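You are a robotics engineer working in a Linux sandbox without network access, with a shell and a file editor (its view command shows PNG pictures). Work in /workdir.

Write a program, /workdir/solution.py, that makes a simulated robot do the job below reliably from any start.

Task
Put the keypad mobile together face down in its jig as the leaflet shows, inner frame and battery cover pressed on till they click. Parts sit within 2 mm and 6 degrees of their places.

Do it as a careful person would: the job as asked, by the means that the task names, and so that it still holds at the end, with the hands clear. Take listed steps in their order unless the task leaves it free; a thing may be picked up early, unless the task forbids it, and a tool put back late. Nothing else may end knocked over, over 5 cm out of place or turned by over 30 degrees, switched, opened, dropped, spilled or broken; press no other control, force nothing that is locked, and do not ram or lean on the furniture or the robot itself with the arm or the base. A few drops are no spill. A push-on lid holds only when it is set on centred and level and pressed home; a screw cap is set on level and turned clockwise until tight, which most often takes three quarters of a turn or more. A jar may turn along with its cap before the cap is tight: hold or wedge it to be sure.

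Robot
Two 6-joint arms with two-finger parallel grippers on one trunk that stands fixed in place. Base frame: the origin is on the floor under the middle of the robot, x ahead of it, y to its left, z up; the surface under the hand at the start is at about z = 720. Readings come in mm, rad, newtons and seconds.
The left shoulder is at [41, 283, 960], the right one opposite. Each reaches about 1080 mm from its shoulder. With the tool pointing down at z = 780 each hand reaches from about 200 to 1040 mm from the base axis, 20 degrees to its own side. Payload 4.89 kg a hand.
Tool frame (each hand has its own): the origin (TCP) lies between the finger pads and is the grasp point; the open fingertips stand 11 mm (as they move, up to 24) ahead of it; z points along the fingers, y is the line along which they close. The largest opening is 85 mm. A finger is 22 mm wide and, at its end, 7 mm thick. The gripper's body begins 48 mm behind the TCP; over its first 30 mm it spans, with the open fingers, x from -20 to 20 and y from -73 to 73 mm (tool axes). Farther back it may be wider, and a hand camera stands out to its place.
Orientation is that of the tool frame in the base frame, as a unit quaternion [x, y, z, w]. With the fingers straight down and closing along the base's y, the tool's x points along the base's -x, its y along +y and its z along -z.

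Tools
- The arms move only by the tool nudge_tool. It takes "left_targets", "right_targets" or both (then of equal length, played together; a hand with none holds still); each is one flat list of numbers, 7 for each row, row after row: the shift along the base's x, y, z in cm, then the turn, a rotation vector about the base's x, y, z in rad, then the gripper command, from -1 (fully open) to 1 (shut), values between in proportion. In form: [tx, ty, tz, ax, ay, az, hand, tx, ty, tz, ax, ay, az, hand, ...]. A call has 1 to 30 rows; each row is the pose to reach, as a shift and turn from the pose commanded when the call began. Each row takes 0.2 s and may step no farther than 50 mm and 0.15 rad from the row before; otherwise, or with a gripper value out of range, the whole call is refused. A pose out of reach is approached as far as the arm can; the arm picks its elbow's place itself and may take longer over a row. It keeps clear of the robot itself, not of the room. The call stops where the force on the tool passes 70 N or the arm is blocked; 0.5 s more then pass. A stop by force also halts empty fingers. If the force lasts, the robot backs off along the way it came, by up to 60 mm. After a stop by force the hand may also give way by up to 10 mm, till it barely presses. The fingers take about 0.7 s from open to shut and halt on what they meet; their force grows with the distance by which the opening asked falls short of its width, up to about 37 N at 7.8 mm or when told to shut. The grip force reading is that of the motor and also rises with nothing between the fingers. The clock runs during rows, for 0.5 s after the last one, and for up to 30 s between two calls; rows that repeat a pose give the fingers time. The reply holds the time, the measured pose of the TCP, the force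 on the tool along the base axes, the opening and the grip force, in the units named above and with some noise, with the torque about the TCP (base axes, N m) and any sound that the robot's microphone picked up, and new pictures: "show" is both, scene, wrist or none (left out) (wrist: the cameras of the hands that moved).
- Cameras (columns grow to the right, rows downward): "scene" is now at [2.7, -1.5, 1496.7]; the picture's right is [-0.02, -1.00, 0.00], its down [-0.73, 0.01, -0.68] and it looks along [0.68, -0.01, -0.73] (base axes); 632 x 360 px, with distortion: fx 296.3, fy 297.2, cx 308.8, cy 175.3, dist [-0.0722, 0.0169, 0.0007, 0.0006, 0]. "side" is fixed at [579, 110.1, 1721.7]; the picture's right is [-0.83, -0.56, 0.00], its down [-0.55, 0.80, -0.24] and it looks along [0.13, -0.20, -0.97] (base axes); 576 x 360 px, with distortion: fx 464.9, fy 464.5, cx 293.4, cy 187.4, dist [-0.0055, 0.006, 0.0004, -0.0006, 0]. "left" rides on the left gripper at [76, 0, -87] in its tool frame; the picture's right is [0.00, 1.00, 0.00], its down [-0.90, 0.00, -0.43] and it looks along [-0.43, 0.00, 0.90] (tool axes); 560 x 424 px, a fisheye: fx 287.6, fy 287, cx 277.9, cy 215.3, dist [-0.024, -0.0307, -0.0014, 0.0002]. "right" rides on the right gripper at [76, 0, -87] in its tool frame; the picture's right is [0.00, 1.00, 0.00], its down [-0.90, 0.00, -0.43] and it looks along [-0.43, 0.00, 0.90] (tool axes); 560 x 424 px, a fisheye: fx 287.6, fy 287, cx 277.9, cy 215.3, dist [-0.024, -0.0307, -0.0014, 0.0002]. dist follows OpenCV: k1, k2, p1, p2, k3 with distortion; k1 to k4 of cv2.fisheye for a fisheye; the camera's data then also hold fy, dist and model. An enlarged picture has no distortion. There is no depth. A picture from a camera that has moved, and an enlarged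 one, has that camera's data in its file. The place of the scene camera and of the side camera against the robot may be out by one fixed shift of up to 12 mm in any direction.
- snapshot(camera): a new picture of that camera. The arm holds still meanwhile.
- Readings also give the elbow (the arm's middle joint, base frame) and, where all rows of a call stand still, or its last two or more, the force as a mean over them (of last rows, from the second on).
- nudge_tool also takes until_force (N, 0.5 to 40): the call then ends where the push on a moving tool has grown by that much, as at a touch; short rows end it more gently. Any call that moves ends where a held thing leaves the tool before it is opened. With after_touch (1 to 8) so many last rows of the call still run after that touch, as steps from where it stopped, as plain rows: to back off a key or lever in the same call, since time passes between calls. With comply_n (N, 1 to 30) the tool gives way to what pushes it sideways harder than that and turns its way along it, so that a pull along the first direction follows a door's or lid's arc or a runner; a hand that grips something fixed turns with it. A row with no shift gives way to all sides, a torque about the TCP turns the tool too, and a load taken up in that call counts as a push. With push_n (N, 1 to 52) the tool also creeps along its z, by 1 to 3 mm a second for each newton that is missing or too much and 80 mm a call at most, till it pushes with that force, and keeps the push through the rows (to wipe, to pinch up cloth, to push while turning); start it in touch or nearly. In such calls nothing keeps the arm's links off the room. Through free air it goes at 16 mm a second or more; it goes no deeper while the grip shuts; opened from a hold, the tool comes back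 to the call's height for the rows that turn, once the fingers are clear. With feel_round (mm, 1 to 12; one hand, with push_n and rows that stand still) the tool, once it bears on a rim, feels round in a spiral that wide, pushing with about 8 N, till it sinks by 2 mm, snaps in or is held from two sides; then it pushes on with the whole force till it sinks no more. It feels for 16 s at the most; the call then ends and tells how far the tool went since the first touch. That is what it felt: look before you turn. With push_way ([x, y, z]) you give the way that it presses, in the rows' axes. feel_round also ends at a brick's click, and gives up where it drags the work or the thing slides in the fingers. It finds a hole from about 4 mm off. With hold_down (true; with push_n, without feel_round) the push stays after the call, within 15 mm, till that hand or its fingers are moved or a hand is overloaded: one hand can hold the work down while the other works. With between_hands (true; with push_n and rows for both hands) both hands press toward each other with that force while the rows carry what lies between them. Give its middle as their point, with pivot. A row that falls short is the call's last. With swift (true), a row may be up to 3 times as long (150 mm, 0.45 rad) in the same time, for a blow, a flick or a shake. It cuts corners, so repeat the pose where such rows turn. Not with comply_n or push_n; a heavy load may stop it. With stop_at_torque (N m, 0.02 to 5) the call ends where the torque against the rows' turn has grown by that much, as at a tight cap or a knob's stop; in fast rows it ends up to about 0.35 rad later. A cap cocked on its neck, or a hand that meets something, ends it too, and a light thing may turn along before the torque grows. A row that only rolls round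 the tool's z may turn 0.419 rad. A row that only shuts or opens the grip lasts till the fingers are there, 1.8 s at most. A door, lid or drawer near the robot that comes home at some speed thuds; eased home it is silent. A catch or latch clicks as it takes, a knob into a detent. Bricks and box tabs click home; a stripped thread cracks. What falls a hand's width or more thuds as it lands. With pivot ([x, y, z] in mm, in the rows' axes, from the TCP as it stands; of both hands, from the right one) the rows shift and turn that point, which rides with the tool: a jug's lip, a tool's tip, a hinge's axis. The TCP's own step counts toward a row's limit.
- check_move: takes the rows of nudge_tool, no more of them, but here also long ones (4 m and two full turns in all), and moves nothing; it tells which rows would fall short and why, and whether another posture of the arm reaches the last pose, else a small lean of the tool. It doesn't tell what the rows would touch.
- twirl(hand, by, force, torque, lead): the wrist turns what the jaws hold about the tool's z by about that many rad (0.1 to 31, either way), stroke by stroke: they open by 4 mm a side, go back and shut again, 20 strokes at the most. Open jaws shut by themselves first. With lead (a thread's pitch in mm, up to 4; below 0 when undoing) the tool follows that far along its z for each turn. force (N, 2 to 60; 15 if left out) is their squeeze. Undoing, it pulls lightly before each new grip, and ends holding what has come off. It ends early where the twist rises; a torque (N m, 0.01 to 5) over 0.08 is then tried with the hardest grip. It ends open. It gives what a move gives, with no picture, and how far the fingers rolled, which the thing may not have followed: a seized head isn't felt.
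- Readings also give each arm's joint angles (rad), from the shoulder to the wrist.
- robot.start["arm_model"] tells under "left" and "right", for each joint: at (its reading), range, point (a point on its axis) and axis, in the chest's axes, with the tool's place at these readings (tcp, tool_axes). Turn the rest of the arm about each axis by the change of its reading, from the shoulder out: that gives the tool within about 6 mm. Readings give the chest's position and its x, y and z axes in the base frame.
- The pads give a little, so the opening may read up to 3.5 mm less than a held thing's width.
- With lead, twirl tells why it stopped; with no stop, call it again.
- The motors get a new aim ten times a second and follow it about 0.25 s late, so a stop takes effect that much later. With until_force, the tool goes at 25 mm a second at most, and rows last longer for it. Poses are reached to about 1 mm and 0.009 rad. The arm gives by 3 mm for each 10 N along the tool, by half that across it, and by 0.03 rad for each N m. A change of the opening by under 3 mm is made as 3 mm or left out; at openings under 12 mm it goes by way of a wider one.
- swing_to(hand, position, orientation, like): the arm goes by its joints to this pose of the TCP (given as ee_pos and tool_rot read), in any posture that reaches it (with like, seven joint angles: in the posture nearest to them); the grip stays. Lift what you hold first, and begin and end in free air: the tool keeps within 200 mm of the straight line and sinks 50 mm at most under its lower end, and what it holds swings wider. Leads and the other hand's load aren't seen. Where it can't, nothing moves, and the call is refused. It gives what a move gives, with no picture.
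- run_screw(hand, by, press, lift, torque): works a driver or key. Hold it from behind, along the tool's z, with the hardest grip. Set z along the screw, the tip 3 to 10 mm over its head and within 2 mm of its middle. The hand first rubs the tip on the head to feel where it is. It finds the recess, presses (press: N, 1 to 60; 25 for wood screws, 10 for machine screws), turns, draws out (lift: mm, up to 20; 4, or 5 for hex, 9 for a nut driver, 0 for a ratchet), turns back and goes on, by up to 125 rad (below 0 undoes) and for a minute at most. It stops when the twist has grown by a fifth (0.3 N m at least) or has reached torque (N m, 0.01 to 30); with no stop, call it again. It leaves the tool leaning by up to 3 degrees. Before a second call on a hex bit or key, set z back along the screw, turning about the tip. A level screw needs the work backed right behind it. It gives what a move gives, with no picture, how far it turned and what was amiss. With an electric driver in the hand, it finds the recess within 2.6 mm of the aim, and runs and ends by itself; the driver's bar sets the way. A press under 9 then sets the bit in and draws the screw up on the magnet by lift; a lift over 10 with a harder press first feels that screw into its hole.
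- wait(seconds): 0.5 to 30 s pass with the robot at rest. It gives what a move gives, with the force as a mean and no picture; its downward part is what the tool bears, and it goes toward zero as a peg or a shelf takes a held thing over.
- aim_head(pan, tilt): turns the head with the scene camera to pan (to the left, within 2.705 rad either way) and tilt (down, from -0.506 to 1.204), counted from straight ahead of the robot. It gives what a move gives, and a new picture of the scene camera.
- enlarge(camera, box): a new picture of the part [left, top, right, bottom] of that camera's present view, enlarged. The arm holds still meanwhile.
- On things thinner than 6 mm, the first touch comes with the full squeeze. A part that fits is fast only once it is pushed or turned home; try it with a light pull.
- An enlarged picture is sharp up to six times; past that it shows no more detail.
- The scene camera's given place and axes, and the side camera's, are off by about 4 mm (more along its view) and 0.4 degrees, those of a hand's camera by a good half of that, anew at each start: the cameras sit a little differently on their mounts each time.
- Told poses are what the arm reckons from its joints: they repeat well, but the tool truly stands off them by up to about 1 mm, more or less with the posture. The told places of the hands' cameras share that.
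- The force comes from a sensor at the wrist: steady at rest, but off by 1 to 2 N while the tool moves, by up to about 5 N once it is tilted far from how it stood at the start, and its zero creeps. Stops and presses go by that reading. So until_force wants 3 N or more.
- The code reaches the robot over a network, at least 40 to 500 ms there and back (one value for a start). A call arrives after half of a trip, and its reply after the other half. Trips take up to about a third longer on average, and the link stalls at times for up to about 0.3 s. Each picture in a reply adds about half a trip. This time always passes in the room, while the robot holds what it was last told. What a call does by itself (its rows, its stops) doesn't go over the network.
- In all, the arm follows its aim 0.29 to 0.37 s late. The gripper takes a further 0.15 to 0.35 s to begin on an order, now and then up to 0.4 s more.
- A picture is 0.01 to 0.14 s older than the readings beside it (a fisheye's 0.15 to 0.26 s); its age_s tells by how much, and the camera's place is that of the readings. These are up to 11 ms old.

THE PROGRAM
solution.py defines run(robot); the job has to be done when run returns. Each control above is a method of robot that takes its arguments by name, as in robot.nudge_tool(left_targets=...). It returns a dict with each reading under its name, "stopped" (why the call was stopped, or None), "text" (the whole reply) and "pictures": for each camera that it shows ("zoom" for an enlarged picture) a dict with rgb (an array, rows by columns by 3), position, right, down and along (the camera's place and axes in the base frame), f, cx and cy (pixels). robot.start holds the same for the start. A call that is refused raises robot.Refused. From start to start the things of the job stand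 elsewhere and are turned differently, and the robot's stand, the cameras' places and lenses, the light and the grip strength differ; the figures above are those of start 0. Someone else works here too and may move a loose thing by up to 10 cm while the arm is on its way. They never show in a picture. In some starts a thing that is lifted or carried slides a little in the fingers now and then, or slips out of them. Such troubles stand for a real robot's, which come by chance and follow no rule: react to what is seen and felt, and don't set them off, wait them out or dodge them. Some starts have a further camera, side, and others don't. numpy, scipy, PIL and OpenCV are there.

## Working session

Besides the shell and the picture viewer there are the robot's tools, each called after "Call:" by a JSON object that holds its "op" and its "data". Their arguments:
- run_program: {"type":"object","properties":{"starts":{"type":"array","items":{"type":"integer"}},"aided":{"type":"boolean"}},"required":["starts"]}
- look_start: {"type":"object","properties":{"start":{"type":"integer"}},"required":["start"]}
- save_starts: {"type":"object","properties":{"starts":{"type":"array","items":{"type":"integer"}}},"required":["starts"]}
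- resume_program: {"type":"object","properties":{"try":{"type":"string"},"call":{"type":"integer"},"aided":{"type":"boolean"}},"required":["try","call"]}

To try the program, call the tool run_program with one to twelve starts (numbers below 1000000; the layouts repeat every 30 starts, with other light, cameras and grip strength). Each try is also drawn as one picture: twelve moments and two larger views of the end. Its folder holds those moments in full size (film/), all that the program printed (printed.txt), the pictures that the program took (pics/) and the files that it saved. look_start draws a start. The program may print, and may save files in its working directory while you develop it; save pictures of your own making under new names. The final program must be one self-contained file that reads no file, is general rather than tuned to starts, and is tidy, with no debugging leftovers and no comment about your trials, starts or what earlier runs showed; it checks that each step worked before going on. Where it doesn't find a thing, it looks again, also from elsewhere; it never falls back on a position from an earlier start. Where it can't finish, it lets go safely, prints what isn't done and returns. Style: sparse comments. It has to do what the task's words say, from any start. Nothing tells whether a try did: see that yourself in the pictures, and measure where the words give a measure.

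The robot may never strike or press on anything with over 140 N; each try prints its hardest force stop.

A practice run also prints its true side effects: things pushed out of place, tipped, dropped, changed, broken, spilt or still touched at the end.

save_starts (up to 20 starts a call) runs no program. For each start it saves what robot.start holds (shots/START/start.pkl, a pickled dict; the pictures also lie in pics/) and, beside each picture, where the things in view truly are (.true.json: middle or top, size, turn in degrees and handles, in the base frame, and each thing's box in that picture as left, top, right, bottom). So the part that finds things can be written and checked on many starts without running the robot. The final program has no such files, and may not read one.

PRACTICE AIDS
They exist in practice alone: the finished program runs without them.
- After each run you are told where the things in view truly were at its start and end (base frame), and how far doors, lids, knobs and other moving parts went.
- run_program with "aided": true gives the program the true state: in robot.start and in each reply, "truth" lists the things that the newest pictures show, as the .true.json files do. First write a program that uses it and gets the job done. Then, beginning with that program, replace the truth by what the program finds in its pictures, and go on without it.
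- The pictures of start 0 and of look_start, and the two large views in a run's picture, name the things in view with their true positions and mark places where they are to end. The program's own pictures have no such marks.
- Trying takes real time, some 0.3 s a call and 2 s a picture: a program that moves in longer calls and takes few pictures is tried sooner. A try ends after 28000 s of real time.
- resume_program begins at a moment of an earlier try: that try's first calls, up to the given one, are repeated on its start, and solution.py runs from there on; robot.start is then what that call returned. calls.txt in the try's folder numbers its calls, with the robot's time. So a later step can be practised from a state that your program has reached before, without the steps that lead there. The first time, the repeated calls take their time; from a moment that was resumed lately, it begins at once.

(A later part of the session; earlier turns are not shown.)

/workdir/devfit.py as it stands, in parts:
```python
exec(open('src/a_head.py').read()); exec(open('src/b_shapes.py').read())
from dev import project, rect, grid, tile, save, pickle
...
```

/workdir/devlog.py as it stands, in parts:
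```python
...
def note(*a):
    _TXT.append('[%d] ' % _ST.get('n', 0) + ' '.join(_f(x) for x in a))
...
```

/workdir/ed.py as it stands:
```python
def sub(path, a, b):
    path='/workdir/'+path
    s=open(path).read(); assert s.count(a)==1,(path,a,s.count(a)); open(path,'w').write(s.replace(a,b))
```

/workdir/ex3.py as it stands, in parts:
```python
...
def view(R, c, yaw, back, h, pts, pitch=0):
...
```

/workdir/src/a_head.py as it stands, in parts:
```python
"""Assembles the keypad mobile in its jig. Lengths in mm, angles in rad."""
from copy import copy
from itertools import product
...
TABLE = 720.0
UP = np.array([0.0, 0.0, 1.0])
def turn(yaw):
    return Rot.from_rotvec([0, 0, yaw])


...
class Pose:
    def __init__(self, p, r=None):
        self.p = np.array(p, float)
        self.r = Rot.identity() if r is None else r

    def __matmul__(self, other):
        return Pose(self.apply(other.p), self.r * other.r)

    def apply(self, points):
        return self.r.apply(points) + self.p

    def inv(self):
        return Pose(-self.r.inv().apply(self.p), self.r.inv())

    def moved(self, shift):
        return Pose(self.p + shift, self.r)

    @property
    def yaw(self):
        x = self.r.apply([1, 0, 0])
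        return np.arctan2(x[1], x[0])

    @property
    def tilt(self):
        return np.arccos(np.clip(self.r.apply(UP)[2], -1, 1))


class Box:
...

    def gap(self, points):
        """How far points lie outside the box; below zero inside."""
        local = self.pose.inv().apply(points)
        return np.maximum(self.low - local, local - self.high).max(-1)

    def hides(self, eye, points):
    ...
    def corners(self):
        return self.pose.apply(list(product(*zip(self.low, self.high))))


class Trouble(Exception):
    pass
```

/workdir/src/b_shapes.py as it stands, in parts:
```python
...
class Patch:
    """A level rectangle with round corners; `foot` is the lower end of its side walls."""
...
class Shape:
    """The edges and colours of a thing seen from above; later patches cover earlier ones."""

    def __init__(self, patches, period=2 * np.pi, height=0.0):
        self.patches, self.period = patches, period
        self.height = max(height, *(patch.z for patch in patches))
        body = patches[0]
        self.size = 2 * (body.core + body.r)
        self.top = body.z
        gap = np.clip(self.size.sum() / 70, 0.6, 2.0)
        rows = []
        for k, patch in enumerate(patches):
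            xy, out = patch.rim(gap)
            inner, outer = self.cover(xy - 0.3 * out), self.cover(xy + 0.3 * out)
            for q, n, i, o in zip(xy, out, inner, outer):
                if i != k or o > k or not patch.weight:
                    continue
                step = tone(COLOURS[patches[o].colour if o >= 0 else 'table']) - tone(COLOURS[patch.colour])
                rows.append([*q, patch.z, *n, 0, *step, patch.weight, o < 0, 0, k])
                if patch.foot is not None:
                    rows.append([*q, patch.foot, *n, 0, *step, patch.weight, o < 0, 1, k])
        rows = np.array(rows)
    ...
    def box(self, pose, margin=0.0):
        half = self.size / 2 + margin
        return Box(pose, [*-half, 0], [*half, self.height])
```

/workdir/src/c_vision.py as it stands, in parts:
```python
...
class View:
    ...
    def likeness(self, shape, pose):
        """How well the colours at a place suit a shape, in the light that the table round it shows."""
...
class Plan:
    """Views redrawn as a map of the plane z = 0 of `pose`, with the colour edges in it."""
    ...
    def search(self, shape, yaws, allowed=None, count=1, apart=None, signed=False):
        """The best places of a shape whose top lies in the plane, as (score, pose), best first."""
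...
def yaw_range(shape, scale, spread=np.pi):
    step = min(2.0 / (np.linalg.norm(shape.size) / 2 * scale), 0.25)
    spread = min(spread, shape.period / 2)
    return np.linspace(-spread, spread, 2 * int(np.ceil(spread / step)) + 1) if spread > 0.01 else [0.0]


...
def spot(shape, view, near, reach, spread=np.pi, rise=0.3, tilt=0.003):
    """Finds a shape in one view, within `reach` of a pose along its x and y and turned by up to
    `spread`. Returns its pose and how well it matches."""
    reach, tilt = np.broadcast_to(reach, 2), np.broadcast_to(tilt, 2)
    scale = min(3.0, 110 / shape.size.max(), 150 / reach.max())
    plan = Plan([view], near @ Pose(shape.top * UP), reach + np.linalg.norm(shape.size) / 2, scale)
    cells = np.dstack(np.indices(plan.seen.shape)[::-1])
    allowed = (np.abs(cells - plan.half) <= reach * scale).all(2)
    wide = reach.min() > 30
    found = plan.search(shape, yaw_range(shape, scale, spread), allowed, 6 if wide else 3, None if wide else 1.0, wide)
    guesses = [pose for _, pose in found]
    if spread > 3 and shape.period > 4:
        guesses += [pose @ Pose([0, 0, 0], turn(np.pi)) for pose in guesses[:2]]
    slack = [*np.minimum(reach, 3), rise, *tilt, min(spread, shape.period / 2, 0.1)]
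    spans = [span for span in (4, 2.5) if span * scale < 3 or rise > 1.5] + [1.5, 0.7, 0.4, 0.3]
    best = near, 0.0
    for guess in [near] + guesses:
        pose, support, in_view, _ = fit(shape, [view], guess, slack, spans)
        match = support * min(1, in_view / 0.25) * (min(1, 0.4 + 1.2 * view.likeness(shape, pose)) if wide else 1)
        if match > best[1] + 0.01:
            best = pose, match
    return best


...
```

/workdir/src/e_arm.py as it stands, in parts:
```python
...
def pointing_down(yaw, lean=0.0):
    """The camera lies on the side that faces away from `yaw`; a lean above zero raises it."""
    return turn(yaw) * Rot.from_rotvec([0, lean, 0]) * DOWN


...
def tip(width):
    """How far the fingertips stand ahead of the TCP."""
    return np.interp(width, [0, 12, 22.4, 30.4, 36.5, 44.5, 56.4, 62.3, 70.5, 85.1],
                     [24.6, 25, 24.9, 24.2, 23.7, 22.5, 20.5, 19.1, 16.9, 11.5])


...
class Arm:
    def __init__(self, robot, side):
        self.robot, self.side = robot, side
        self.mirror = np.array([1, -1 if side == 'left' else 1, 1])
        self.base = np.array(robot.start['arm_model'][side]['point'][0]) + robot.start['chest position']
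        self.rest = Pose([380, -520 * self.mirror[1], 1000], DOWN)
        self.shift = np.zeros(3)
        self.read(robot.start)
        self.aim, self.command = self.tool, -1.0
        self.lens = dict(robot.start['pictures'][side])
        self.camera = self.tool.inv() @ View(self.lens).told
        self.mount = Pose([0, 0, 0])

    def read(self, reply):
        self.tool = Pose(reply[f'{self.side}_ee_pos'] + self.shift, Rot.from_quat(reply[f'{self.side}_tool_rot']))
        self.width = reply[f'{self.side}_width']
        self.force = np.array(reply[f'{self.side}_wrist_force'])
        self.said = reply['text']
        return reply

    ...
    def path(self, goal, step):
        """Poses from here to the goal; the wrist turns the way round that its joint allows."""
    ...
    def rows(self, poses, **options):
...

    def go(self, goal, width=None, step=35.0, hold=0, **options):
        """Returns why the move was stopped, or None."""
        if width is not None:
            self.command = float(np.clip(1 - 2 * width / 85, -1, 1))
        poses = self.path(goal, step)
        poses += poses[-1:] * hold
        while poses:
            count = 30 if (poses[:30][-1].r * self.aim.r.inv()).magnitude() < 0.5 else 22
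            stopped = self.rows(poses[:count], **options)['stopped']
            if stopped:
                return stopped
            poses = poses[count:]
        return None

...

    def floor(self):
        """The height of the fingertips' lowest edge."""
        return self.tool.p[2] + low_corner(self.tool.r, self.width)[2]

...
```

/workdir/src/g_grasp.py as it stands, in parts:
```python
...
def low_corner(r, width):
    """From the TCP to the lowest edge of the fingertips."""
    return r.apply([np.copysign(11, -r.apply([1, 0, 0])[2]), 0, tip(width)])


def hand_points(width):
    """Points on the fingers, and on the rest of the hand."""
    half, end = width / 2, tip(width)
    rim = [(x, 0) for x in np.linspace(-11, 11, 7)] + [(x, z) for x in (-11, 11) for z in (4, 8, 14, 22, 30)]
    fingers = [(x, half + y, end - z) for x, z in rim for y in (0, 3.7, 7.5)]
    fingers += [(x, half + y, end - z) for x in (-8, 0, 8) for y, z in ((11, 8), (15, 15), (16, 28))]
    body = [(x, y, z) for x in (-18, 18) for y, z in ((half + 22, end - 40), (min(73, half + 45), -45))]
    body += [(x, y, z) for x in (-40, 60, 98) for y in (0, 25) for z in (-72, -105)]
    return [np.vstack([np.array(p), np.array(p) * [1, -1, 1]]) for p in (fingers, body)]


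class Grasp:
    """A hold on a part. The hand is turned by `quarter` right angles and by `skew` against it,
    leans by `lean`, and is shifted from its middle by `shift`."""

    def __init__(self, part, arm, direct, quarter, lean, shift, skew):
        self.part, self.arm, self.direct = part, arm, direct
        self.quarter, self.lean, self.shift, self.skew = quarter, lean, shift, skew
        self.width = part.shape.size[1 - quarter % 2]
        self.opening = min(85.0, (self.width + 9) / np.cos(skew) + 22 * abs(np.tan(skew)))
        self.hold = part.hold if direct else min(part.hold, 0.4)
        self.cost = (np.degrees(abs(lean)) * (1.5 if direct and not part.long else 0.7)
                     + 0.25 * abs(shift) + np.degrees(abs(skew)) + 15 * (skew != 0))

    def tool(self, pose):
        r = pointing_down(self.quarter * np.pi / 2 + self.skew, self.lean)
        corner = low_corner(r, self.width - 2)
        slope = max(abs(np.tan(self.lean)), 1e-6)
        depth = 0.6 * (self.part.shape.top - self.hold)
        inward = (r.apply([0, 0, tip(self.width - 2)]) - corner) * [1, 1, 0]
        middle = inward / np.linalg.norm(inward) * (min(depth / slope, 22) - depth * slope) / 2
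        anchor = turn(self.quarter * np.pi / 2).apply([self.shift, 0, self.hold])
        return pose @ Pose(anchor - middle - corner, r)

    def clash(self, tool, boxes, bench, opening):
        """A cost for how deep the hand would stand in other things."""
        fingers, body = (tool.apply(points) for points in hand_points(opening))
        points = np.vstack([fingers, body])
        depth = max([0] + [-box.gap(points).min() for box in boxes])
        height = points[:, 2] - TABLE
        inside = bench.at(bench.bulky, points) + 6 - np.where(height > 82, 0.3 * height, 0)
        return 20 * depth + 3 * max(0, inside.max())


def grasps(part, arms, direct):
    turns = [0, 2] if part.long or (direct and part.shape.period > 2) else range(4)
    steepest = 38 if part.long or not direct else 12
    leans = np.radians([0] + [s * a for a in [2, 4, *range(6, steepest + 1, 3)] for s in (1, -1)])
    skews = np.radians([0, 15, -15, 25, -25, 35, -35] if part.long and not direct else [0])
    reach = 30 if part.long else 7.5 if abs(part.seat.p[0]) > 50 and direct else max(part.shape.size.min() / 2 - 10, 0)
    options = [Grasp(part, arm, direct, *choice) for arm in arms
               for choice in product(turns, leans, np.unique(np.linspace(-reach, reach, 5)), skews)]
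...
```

View /workdir/tmp/show.png

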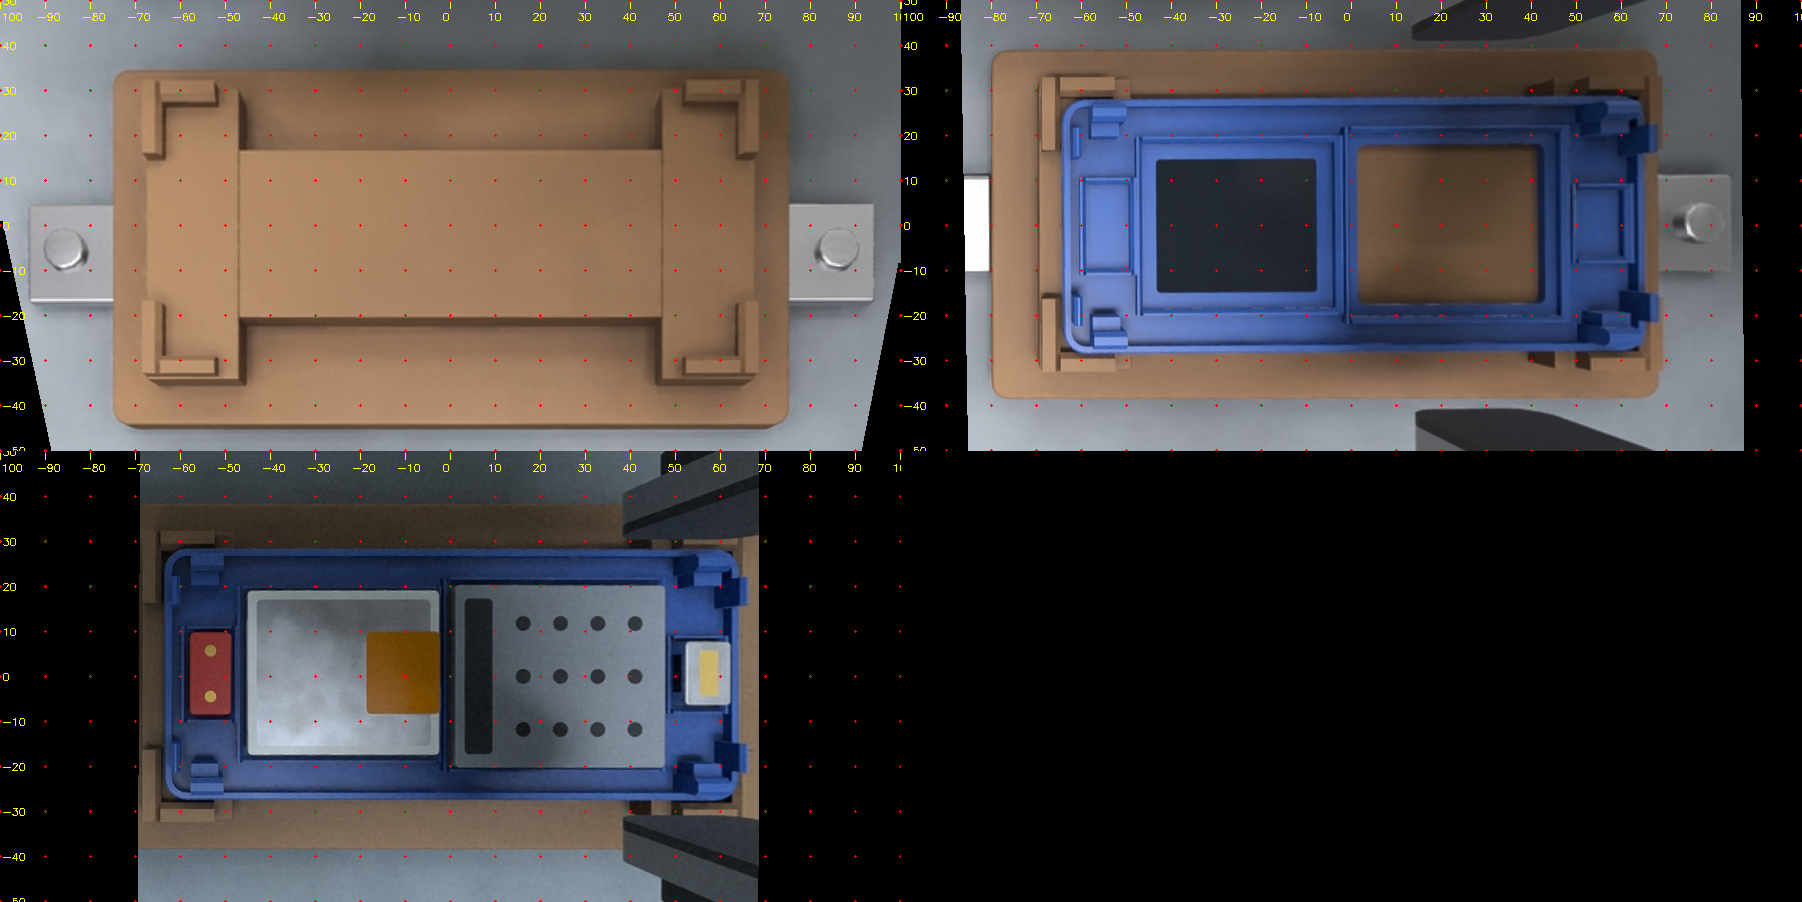

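```bash
cd /workdir && cp -r src tmp/src_old && python - <<'E'
from ed import sub
# ---- head
sub('src/a_head.py','''    def gap(self, points):
        """How far points lie outside the box; below zero inside."""
        local = self.pose.inv().apply(points)
        return np.maximum(self.low - local, local - self.high).max(-1)
''','''    def gap(self, points, axes=3):
        """How far points lie outside the box; below zero inside."""
        local = self.pose.inv().apply(points)
        return np.maximum(self.low - local, local - self.high)[..., :axes].max(-1)
''')
sub('src/a_head.py','''    @property
    def yaw(self):''','''    def turned(self, yaw):
        return Pose(self.p, self.r * turn(yaw))

    def level(self, z):
        return Pose([*self.p[:2], z], turn(self.yaw))

    @property
    def yaw(self):''')
sub('src/a_head.py','''class Trouble(Exception):
    pass
''','''class Trouble(Exception):
    pass

''')
# ---- shapes
sub('src/b_shapes.py','''    """The edges and colours of a thing seen from above; later patches cover earlier ones."""

    def __init__(self, patches, period=2 * np.pi, height=0.0):
        self.patches, self.period = patches, period
        self.height = max(height, *(patch.z for patch in patches))
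        body = patches[0]
        self.size = 2 * (body.core + body.r)
        self.top = body.z
''','''    """The edges and colours of a thing seen from above; later patches cover earlier ones.

    `blocks` (x from, x to, y from, y to, height) make up its bulk and are mirrored in x and y.
    """

    def __init__(self, patches, period=2 * np.pi, blocks=()):
        self.patches, self.period = patches, period
        body = patches[0]
        self.size = 2 * (body.core + body.r)
        self.top = body.z
        self.height = max([patch.z for patch in patches] + [block[4] for block in blocks])
        self.blocks = blocks or [(0, self.size[0] / 2, 0, self.size[1] / 2, self.height)]
''')
sub('src/b_shapes.py','''        return Box(pose, [*-half, 0], [*half, self.height])
''','''        return Box(pose, [*-half, 0], [*half, self.height])

    def solids(self, pose, margin):
        def spans(near, far):
            return [(near - margin, far + margin), (-far - margin, margin - near)] if near else [(-far - margin, far + margin)]

        return [Box(pose, [x[0], y[0], -5], [x[1], y[1], z])
                for x0, x1, y0, y1, z in self.blocks for x in spans(x0, x1) for y in spans(y0, y1)]
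''')
sub('src/c_vision.py','''[pose @ Pose([0, 0, 0], turn(np.pi)) for pose in guesses[:2]]''','''[pose.turned(np.pi) for pose in guesses[:2]]''')
sub('src/c_vision.py','''        if match > best[1] + 0.01:''','''        if match > best[1] + 0.03:''')
E
cat > src/d_models.py <<'E'


# ---------------------------------------------------------------- the things

class Part:
    """A step of the leaflet. The part sits at x, z on `guide`, or on the jig.

    The fingertips grip it `hold` over its underside, and its middle is `crown` high.
    """

    def __init__(self, name, guide, x, z, hold, shape, crown=None, clicks=False):
        self.name, self.guide, self.hold, self.shape, self.clicks = name, guide, hold, shape, clicks
        self.crown = crown or shape.height
        self.place = Pose([x, 0, z])
        self.seat = guide.seat @ self.place if guide else self.place
        self.long = shape.size[0] > 85


# Every thing has x towards the phone's foot and z = 0 at its underside.
JIG = Shape([Patch('brown', 7.8, 160, 83.9, 4, foot=0)], np.pi,
            [(0, 80, 0, 42, 8), (0, 104, 0, 13, 6), (0, 69, 0, 19, 16), (48, 69, 0, 33, 16),
             (52, 69, 28, 33, 20.5), (64, 69, 16, 33, 20.5)])
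BOARD_REST = Shape([Patch('black', 8, 110, 32)])
SHELL = Part('front shell', None, 0, 16, 0.5, Shape(
    [Patch('blue', 4.1, 128, 56, 6.8, foot=0.3), Patch('black', 1.5, 36, 30, 1, x=-25),
     Patch('table', 1.5, 42, 36, 2, x=23, weight=0.5)],
    blocks=[(0, 64, 0, 28, 1.5), (59.5, 64, 14, 22.5, 10), (50, 60, 19.5, 27, 10)]), crown=3.7)
BOARD = Part('main board', SHELL, 0, 6.8, -2.0, Shape(
    [Patch('green', 1.6, 120, 44, 1.5, foot=0), Patch('silver', 3, 28, 30, x=-36, y=-1),
     Patch('silver', 3, 18, 14, x=-6.5, y=-9)] + [Patch('gold', 2.2, 5, 3, x=53.5, y=y) for y in (-6, 0, 6)]))
FRAME = Part('inner frame', SHELL, 0, 4.5, 1.5, Shape(
    [Patch('grey', 7.2, 128, 56, 6.5, foot=0)]
    + [Patch('grey', 8, lx, ly, x=x) for x, lx, ly in
       ((-54.5, 11, 22), (-40, 14, 14), (-22, 18, 32), (-3.5, 15, None), (32, 54, 46))]
    + [Patch('gold', 7.2, 2.7, x=55, y=y, weight=2) for y in (-6, 0, 6)],
    blocks=[(0, 64, 0, 28, 7.2), (0, 61, 0, 2, 9.3)]), clicks=True)
STEPS = [
    SHELL,
    Part('earpiece', SHELL, -54, 1.5, 1.2, Shape(
        [Patch('red', 5, 9, 18, 1, foot=0)] + [Patch('gold', 5, 2.5, y=y, weight=2) for y in (-5, 5)], np.pi)),
    Part('charging socket', SHELL, 55, 1.5, 1.2, Shape(
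        [Patch('silver', 5, 10, 14, 1, foot=0), Patch('gold', 5, 4, 10, weight=2)], np.pi)),
    Part('display', SHELL, -25, 1.5, 1.0, Shape(
        [Patch('white', 4.5, 42, 36, 1, foot=0), Patch('silver', 4.5, 38, 32, 1, weight=0.2),
         Patch('amber', 4.5, 16, 18, 1, x=13, weight=2)])),
    Part('keypad', SHELL, 23, 0, 2.7, Shape(
        [Patch('pale', 6.7, 46, 40, 1, foot=1.5), Patch('dark', 6.7, 6, 34, 1, x=-18)]
        + [Patch('dark', 6.7, 3.25, x=x, y=y) for x in (-8.2, 0, 8.2, 16.4) for y in (-11.55, 0, 11.55)])),
    BOARD,
    FRAME,
    Part('camera', FRAME, -40, 7.2, 1.4, Shape(
        [Patch('black', 5.5, 12, 12, 1, foot=0), Patch('silver', 5.5, 9), Patch('navy', 5.5, 6)], np.pi / 2)),
    Part('vibration motor', FRAME, -3.5, 7.2, 1.4, Shape(
        [Patch('brass', 5.5, 13, foot=0), Patch('black', 5.5, 8)], 0.01)),
    Part('torch lamp', FRAME, -54.5, 7.2, 1.4, Shape(
        [Patch('yellow', 5.5, 9, 20, 1, foot=0)] + [Patch('white', 5.5, 5.6, y=y) for y in (-5, 5)], np.pi)),
    Part('ringer', FRAME, -22, 7.2, 1.4, Shape(
        [Patch('orange', 5.5, 16, 30, 2, foot=0), Patch('pale', 5.5, 12, 25)], np.pi)),
    Part('battery', FRAME, 32, 7.2, 1.4, Shape(
        [Patch('black', 5.5, 52, 44, 1.5, foot=0), Patch('white', 5.5, 47, 39), Patch('red', 5.5, 8, 40, x=22)]
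        + [Patch('gold', 5.5, 4, 4, x=24, y=y) for y in (-6, 0, 6)])),
    Part('battery cover', FRAME, 0, 7.2, 1.5, Shape(
        [Patch('blue', 7, 128, 56, 6, foot=0), Patch('white', 7, 6, 17, 2.5, x=-55, weight=2),
         Patch('silver', 7, 11.8, x=-40.5, weight=2), Patch('black', 7, 6.8, x=-40.5, weight=2)]), clicks=True),
]
E
python - <<'E'
from ed import sub
sub('src/e_arm.py','''        self.shift = np.zeros(3)
        self.read(robot.start)''','''        self.shift, self.clicks = np.zeros(3), 0
        self.read(robot.start)''')
sub('src/e_arm.py','''        self.force = np.array(reply[f'{self.side}_wrist_force'])
        self.said = reply['text']
''','''        self.clicks += bool(re.search(r'heard:.*(snap|click)', reply['text']))
''')
sub('src/a_head.py','from copy import copy','import re\nfrom copy import copy')
s=open('/workdir/src/e_arm.py').read()
a=s.index('    def go(self'); b=s.index('    def floor(self)')
s=s[:a]+'''    def go(self, goal, width=None, step=35.0, hold=1, **options):
        """Moves to a pose. With `until_force` it tells whether the hand met something."""
        if width is not None:
            self.command = float(np.clip(1 - 2 * width / 85, -1, 1))
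        poses = self.path(goal, step)
        poses += poses[-1:] * hold
        while poses:
            count = 30 if (poses[:30][-1].r * self.aim.r.inv()).magnitude() < 0.5 else 22
            stopped = self.rows(poses[:count], **options)['stopped']
            if stopped and 'until_force' in options:
                return True
            if stopped:
                raise Trouble(f'the {self.side} arm was stopped ({stopped})')
            poses = poses[count:]
        return False

    def settle(self, goal, close=0.55):
        """Goes to a pose and makes up for what the readings show to be left."""
        self.go(goal)
        for _ in range(5):
            off = goal.p - self.tool.p
            wrong = (off < -close) | (off > [close, close, close + 0.2])
            if not wrong.any():
                break
            self.go(self.aim.moved(0.7 * off * wrong))

    def jaws(self, width):
        self.go(self.aim, width, hold=2)

    def touch(self, depth, force=3.0):
        return self.go(self.aim.moved(-depth * UP), step=1.0, hold=0, until_force=force)

    def lift(self, height, width=None):
        self.go(self.aim.moved(height * UP), width, step=10)

'''+s[b:]
open('/workdir/src/e_arm.py','w').write(s)
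E
cat > src/f_bench.py <<'E'


# ---------------------------------------------------------------- the bench

def disc(radius):
    return cv2.getStructuringElement(cv2.MORPH_ELLIPSE, (2 * int(radius) + 1,) * 2)


class Bench:
    """Where things lie, where the table is bare, and where bulky things stand."""
    MIDDLE, HALF, SCALE = np.array([770.0, 0.0]), np.array([450.0, 560.0]), 0.5

    def __init__(self):
        self.jig = self.board_rest = self.room = self.bulky = None
        self.loose, self.fitted = {}, []
        self.last_seen, self.not_at = {}, {part: [] for part in STEPS}

    def cells(self, points):
        index = np.rint((np.atleast_2d(points)[:, :2] - self.MIDDLE + self.HALF) * self.SCALE).astype(int)
        return np.clip(index, 0, (2 * self.HALF * self.SCALE).astype(int))

    def at(self, chart, points):
        column, row = self.cells(points).T
        return chart[row, column]

    def paint(self, chart, boxes):
        for box in boxes:
            cv2.fillConvexPoly(chart, cv2.convexHull(self.cells(box.corners()).astype(np.int32)), 0)
        return chart

    def seat(self, part):
        return self.jig @ part.seat

    def top(self):
        """The height of the jig with all that is in it."""
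        return TABLE + max([JIG.height] + [part.seat.p[2] + part.shape.height for part in self.fitted])

    def phone(self):
        return Box(self.jig, [-70, -34, 0], [70, 34, self.top() - TABLE])

    def over_jig(self, point, margin=0.0):
        return JIG.box(self.jig, margin).gap(point, 2) < 0

    def obstacles(self, part, margin):
        boxes = JIG.solids(self.jig, margin / 2)
        for other in self.fitted:
            boxes += other.shape.solids(self.seat(other), margin / 2)
        if self.board_rest:
            boxes.append(BOARD_REST.box(self.board_rest, margin * (part is not BOARD)))
        return boxes + [other.shape.box(pose, margin) for other, pose in self.loose.items() if other is not part]

    def lose(self, part, near):
        self.loose.pop(part, None)
        self.last_seen[part] = near

    def find_jig(self, views):
        plan = Plan(views, Pose([*self.MIDDLE, TABLE + JIG.top]), self.HALF, 0.35)
        found = plan.search(JIG, yaw_range(JIG, 0.35, 0.6) - np.pi / 2, signed=True)
        return found[0][1] if found and found[0][0] > 0.55 else None

    def chart(self, views):
        """Finds the loose parts in views of the whole bench, the clearest first."""
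        plan = Plan(views, Pose([*self.MIDDLE, TABLE + 2]), self.HALF, self.SCALE)
        calm = cv2.erode(((plan.contrast < 0.035) & plan.seen).astype(np.uint8), disc(3))
        _, labels, stats, _ = cv2.connectedComponentsWithStats(calm, connectivity=4)
        wide = stats[:, 4] > (150 * self.SCALE)**2
        wide[0] = False
        bare = cv2.dilate(wide[labels].astype(np.uint8), disc(4))
        found = [(score * max(view.likeness(part.shape, pose) for view in views), part, pose)
                 for part in STEPS if part not in self.fitted for score, pose in self.candidates(part, views, bare)]
        self.loose = {}
        for score, part, pose in sorted(found, key=lambda f: -f[0]):
            taken = [JIG.box(self.jig)] + [other.shape.box(at) for other, at in self.loose.items()]
            if (part not in self.loose and score > 0.22 and all(box.gap(pose.p, 2) > 1 for box in taken)
                    and all(np.linalg.norm((pose.p - point)[:2]) > 8 for point in self.not_at[part])):
                self.loose[part] = pose
                note('  charted', part.name, score, pose)
        unknown = self.paint(1 - bare, self.obstacles(None, 12) + [JIG.box(self.jig, 15)])
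        self.room = cv2.distanceTransform(1 - unknown, cv2.DIST_L2, 5) / self.SCALE
        bulky = cv2.morphologyEx(unknown, cv2.MORPH_OPEN, disc(22 * self.SCALE)) * plan.seen
        self.bulky = (cv2.distanceTransform(bulky, cv2.DIST_L2, 5)
                      - cv2.distanceTransform(1 - bulky, cv2.DIST_L2, 5)) / self.SCALE

    def candidates(self, part, views, bare):
        shape = part.shape
        scale = 1.0 if shape.size.max() < 25 else 0.65 if shape.size.max() < 60 else 0.5
        z = TABLE + shape.top + BOARD_REST.top * (part is BOARD)
        plan = Plan(views, Pose([*self.MIDDLE, z]), [340, 480], scale)
        points = plan.points(*np.indices(plan.seen.shape).reshape(2, -1))
        near_bare = self.at(cv2.dilate(bare, disc((shape.size.min() / 2 + 30) * self.SCALE)), points)
        return plan.search(shape, yaw_range(shape, scale), near_bare.reshape(plan.seen.shape) > 0, 6, signed=True)

    def free_places(self, part):
        """Bare places with room for a part and the fingers, those just before the jig first."""
        free = self.paint(np.ones(self.room.shape, np.uint8), self.obstacles(part, 0))
        room = np.minimum(self.room, cv2.distanceTransform(free, cv2.DIST_L2, 5) / self.SCALE)
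        points = self.jig.p + np.array(list(product(range(-200, 1, 10), range(-250, 251, 10), [0])))
        wanted = (np.linalg.norm(part.shape.size) / 2 if part else 0) + 25
        cost = (np.linalg.norm(points - self.jig.p + [110, 0, 0], axis=1)
                + 20 * np.maximum(wanted - self.at(room, points), 0)
                + 2 * np.maximum(self.at(self.bulky, points) + 110, 0))
        return points[np.argsort(cost)[:30]]

    def block(self, point):
        """Marks a place that turned out not to be bare."""
        cv2.circle(self.room, tuple(map(int, self.cells(point)[0])), int(40 * self.SCALE), 0, -1)
E
python - <<'E'
s=open('/workdir/src/g_grasp.py').read()
a=s.index('class Grasp:')
s=s[:a]+'''class Grasp:
    """A hold on a part. The hand is turned by `quarter` right angles against it, leans by `lean`
    and is shifted from its middle by `shift`. It comes `skew` askew, which the closing puts right.
    A `direct` grasp suits the part's seat too."""

    def __init__(self, part, arm, direct, hold, quarter, lean, shift, skew):
        self.part, self.arm, self.direct, self.hold = part, arm, direct, hold
        self.quarter, self.lean, self.shift, self.skew = quarter, lean, shift, skew
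        self.width = part.shape.size[1 - quarter % 2]
        self.opening = min(85.0, (self.width + 9) / np.cos(skew) + 22 * abs(np.tan(skew)))
        self.cost = (np.degrees(abs(lean)) * (1.5 if direct and not part.long else 0.7)
                     + 0.25 * abs(shift) + np.degrees(abs(skew)) + 15 * (skew != 0))

    def tool(self, pose, skew=0.0):
        r = pointing_down(self.quarter * np.pi / 2 + skew, self.lean)
        corner = low_corner(r, self.width - 2)
        slope = max(abs(np.tan(self.lean)), 1e-6)
        depth = 0.6 * (self.part.shape.top - self.hold)
        inward = (r.apply([0, 0, tip(self.width - 2)]) - corner) * [1, 1, 0]
        middle = inward / np.linalg.norm(inward) * (min(depth / slope, 22) - depth * slope) / 2
        anchor = turn(self.quarter * np.pi / 2).apply([self.shift, 0, self.hold])
        return pose @ Pose(anchor - middle - corner, r)

    def free(self, along, across):
        """Two values, for the way along the pads and the closing line, in the part's axes."""
        return (across, along) if self.quarter % 2 else (along, across)

    def seats(self, seat):
        """Of the poses in the seat that look alike, those that leave the closing line across the phone."""
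        period = self.part.shape.period
        return [seat.turned(k * np.pi / 2) for k in range(4)
                if (k + self.quarter) % 2 == 0 and (period < 2 or k * np.pi / 2 % period < 0.01)]


def clash(tool, opening, boxes, bench):
    """A cost for how deep the hand would stand in other things."""
    points = tool.apply(hand_points(opening))
    depth = max(0, -min(box.gap(points).min() for box in boxes))
    height = points[:, 2] - TABLE
    inside = bench.at(bench.bulky, points) + 6 - np.where(height > 82, 0.3 * height, 0)
    return 20 * depth + 3 * max(0, inside.max())


def grasps(part, arms, direct, hold):
    turns = [0, 2] if part.long or (direct and part.shape.period > 2) else range(4)
    steepest = 38 if part.long or not direct else 12
    # The thin board comes off a bare top only in the corners of the pads.
    flattest = 15 if part is BOARD and hold >= 0 else 0
    leans = np.radians([a for a in range(-38, 39) if flattest <= abs(a) <= steepest and (a % 3 == 0 or abs(a) == 1)])
    skews = np.radians([0, 15, -15, 25, -25, 35, -35] if part.long else [0])
    at_posts = direct and part.guide is SHELL and abs(part.seat.p[0]) > 50
    reach = 30 if part.long else 7.5 if at_posts else max(part.shape.size.min() / 2 - 10, 0)
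    options = [Grasp(part, arm, direct, hold, *choice) for arm in arms
               for choice in product(turns, leans, np.unique(np.linspace(-reach, reach, 5)), skews)]
    return sorted(options, key=lambda grasp: grasp.cost)
'''
s=s.replace('''    """Points on the fingers, and on the rest of the hand."""
''','')
s=s.replace('''    return [np.vstack([np.array(p), np.array(p) * [1, -1, 1]]) for p in (fingers, body)]''','''    points = np.array(fingers + body)
    return np.vstack([points, points * [1, -1, 1]])''')
open('/workdir/src/g_grasp.py','w').write(s)
E
```

```text
(no output)
```

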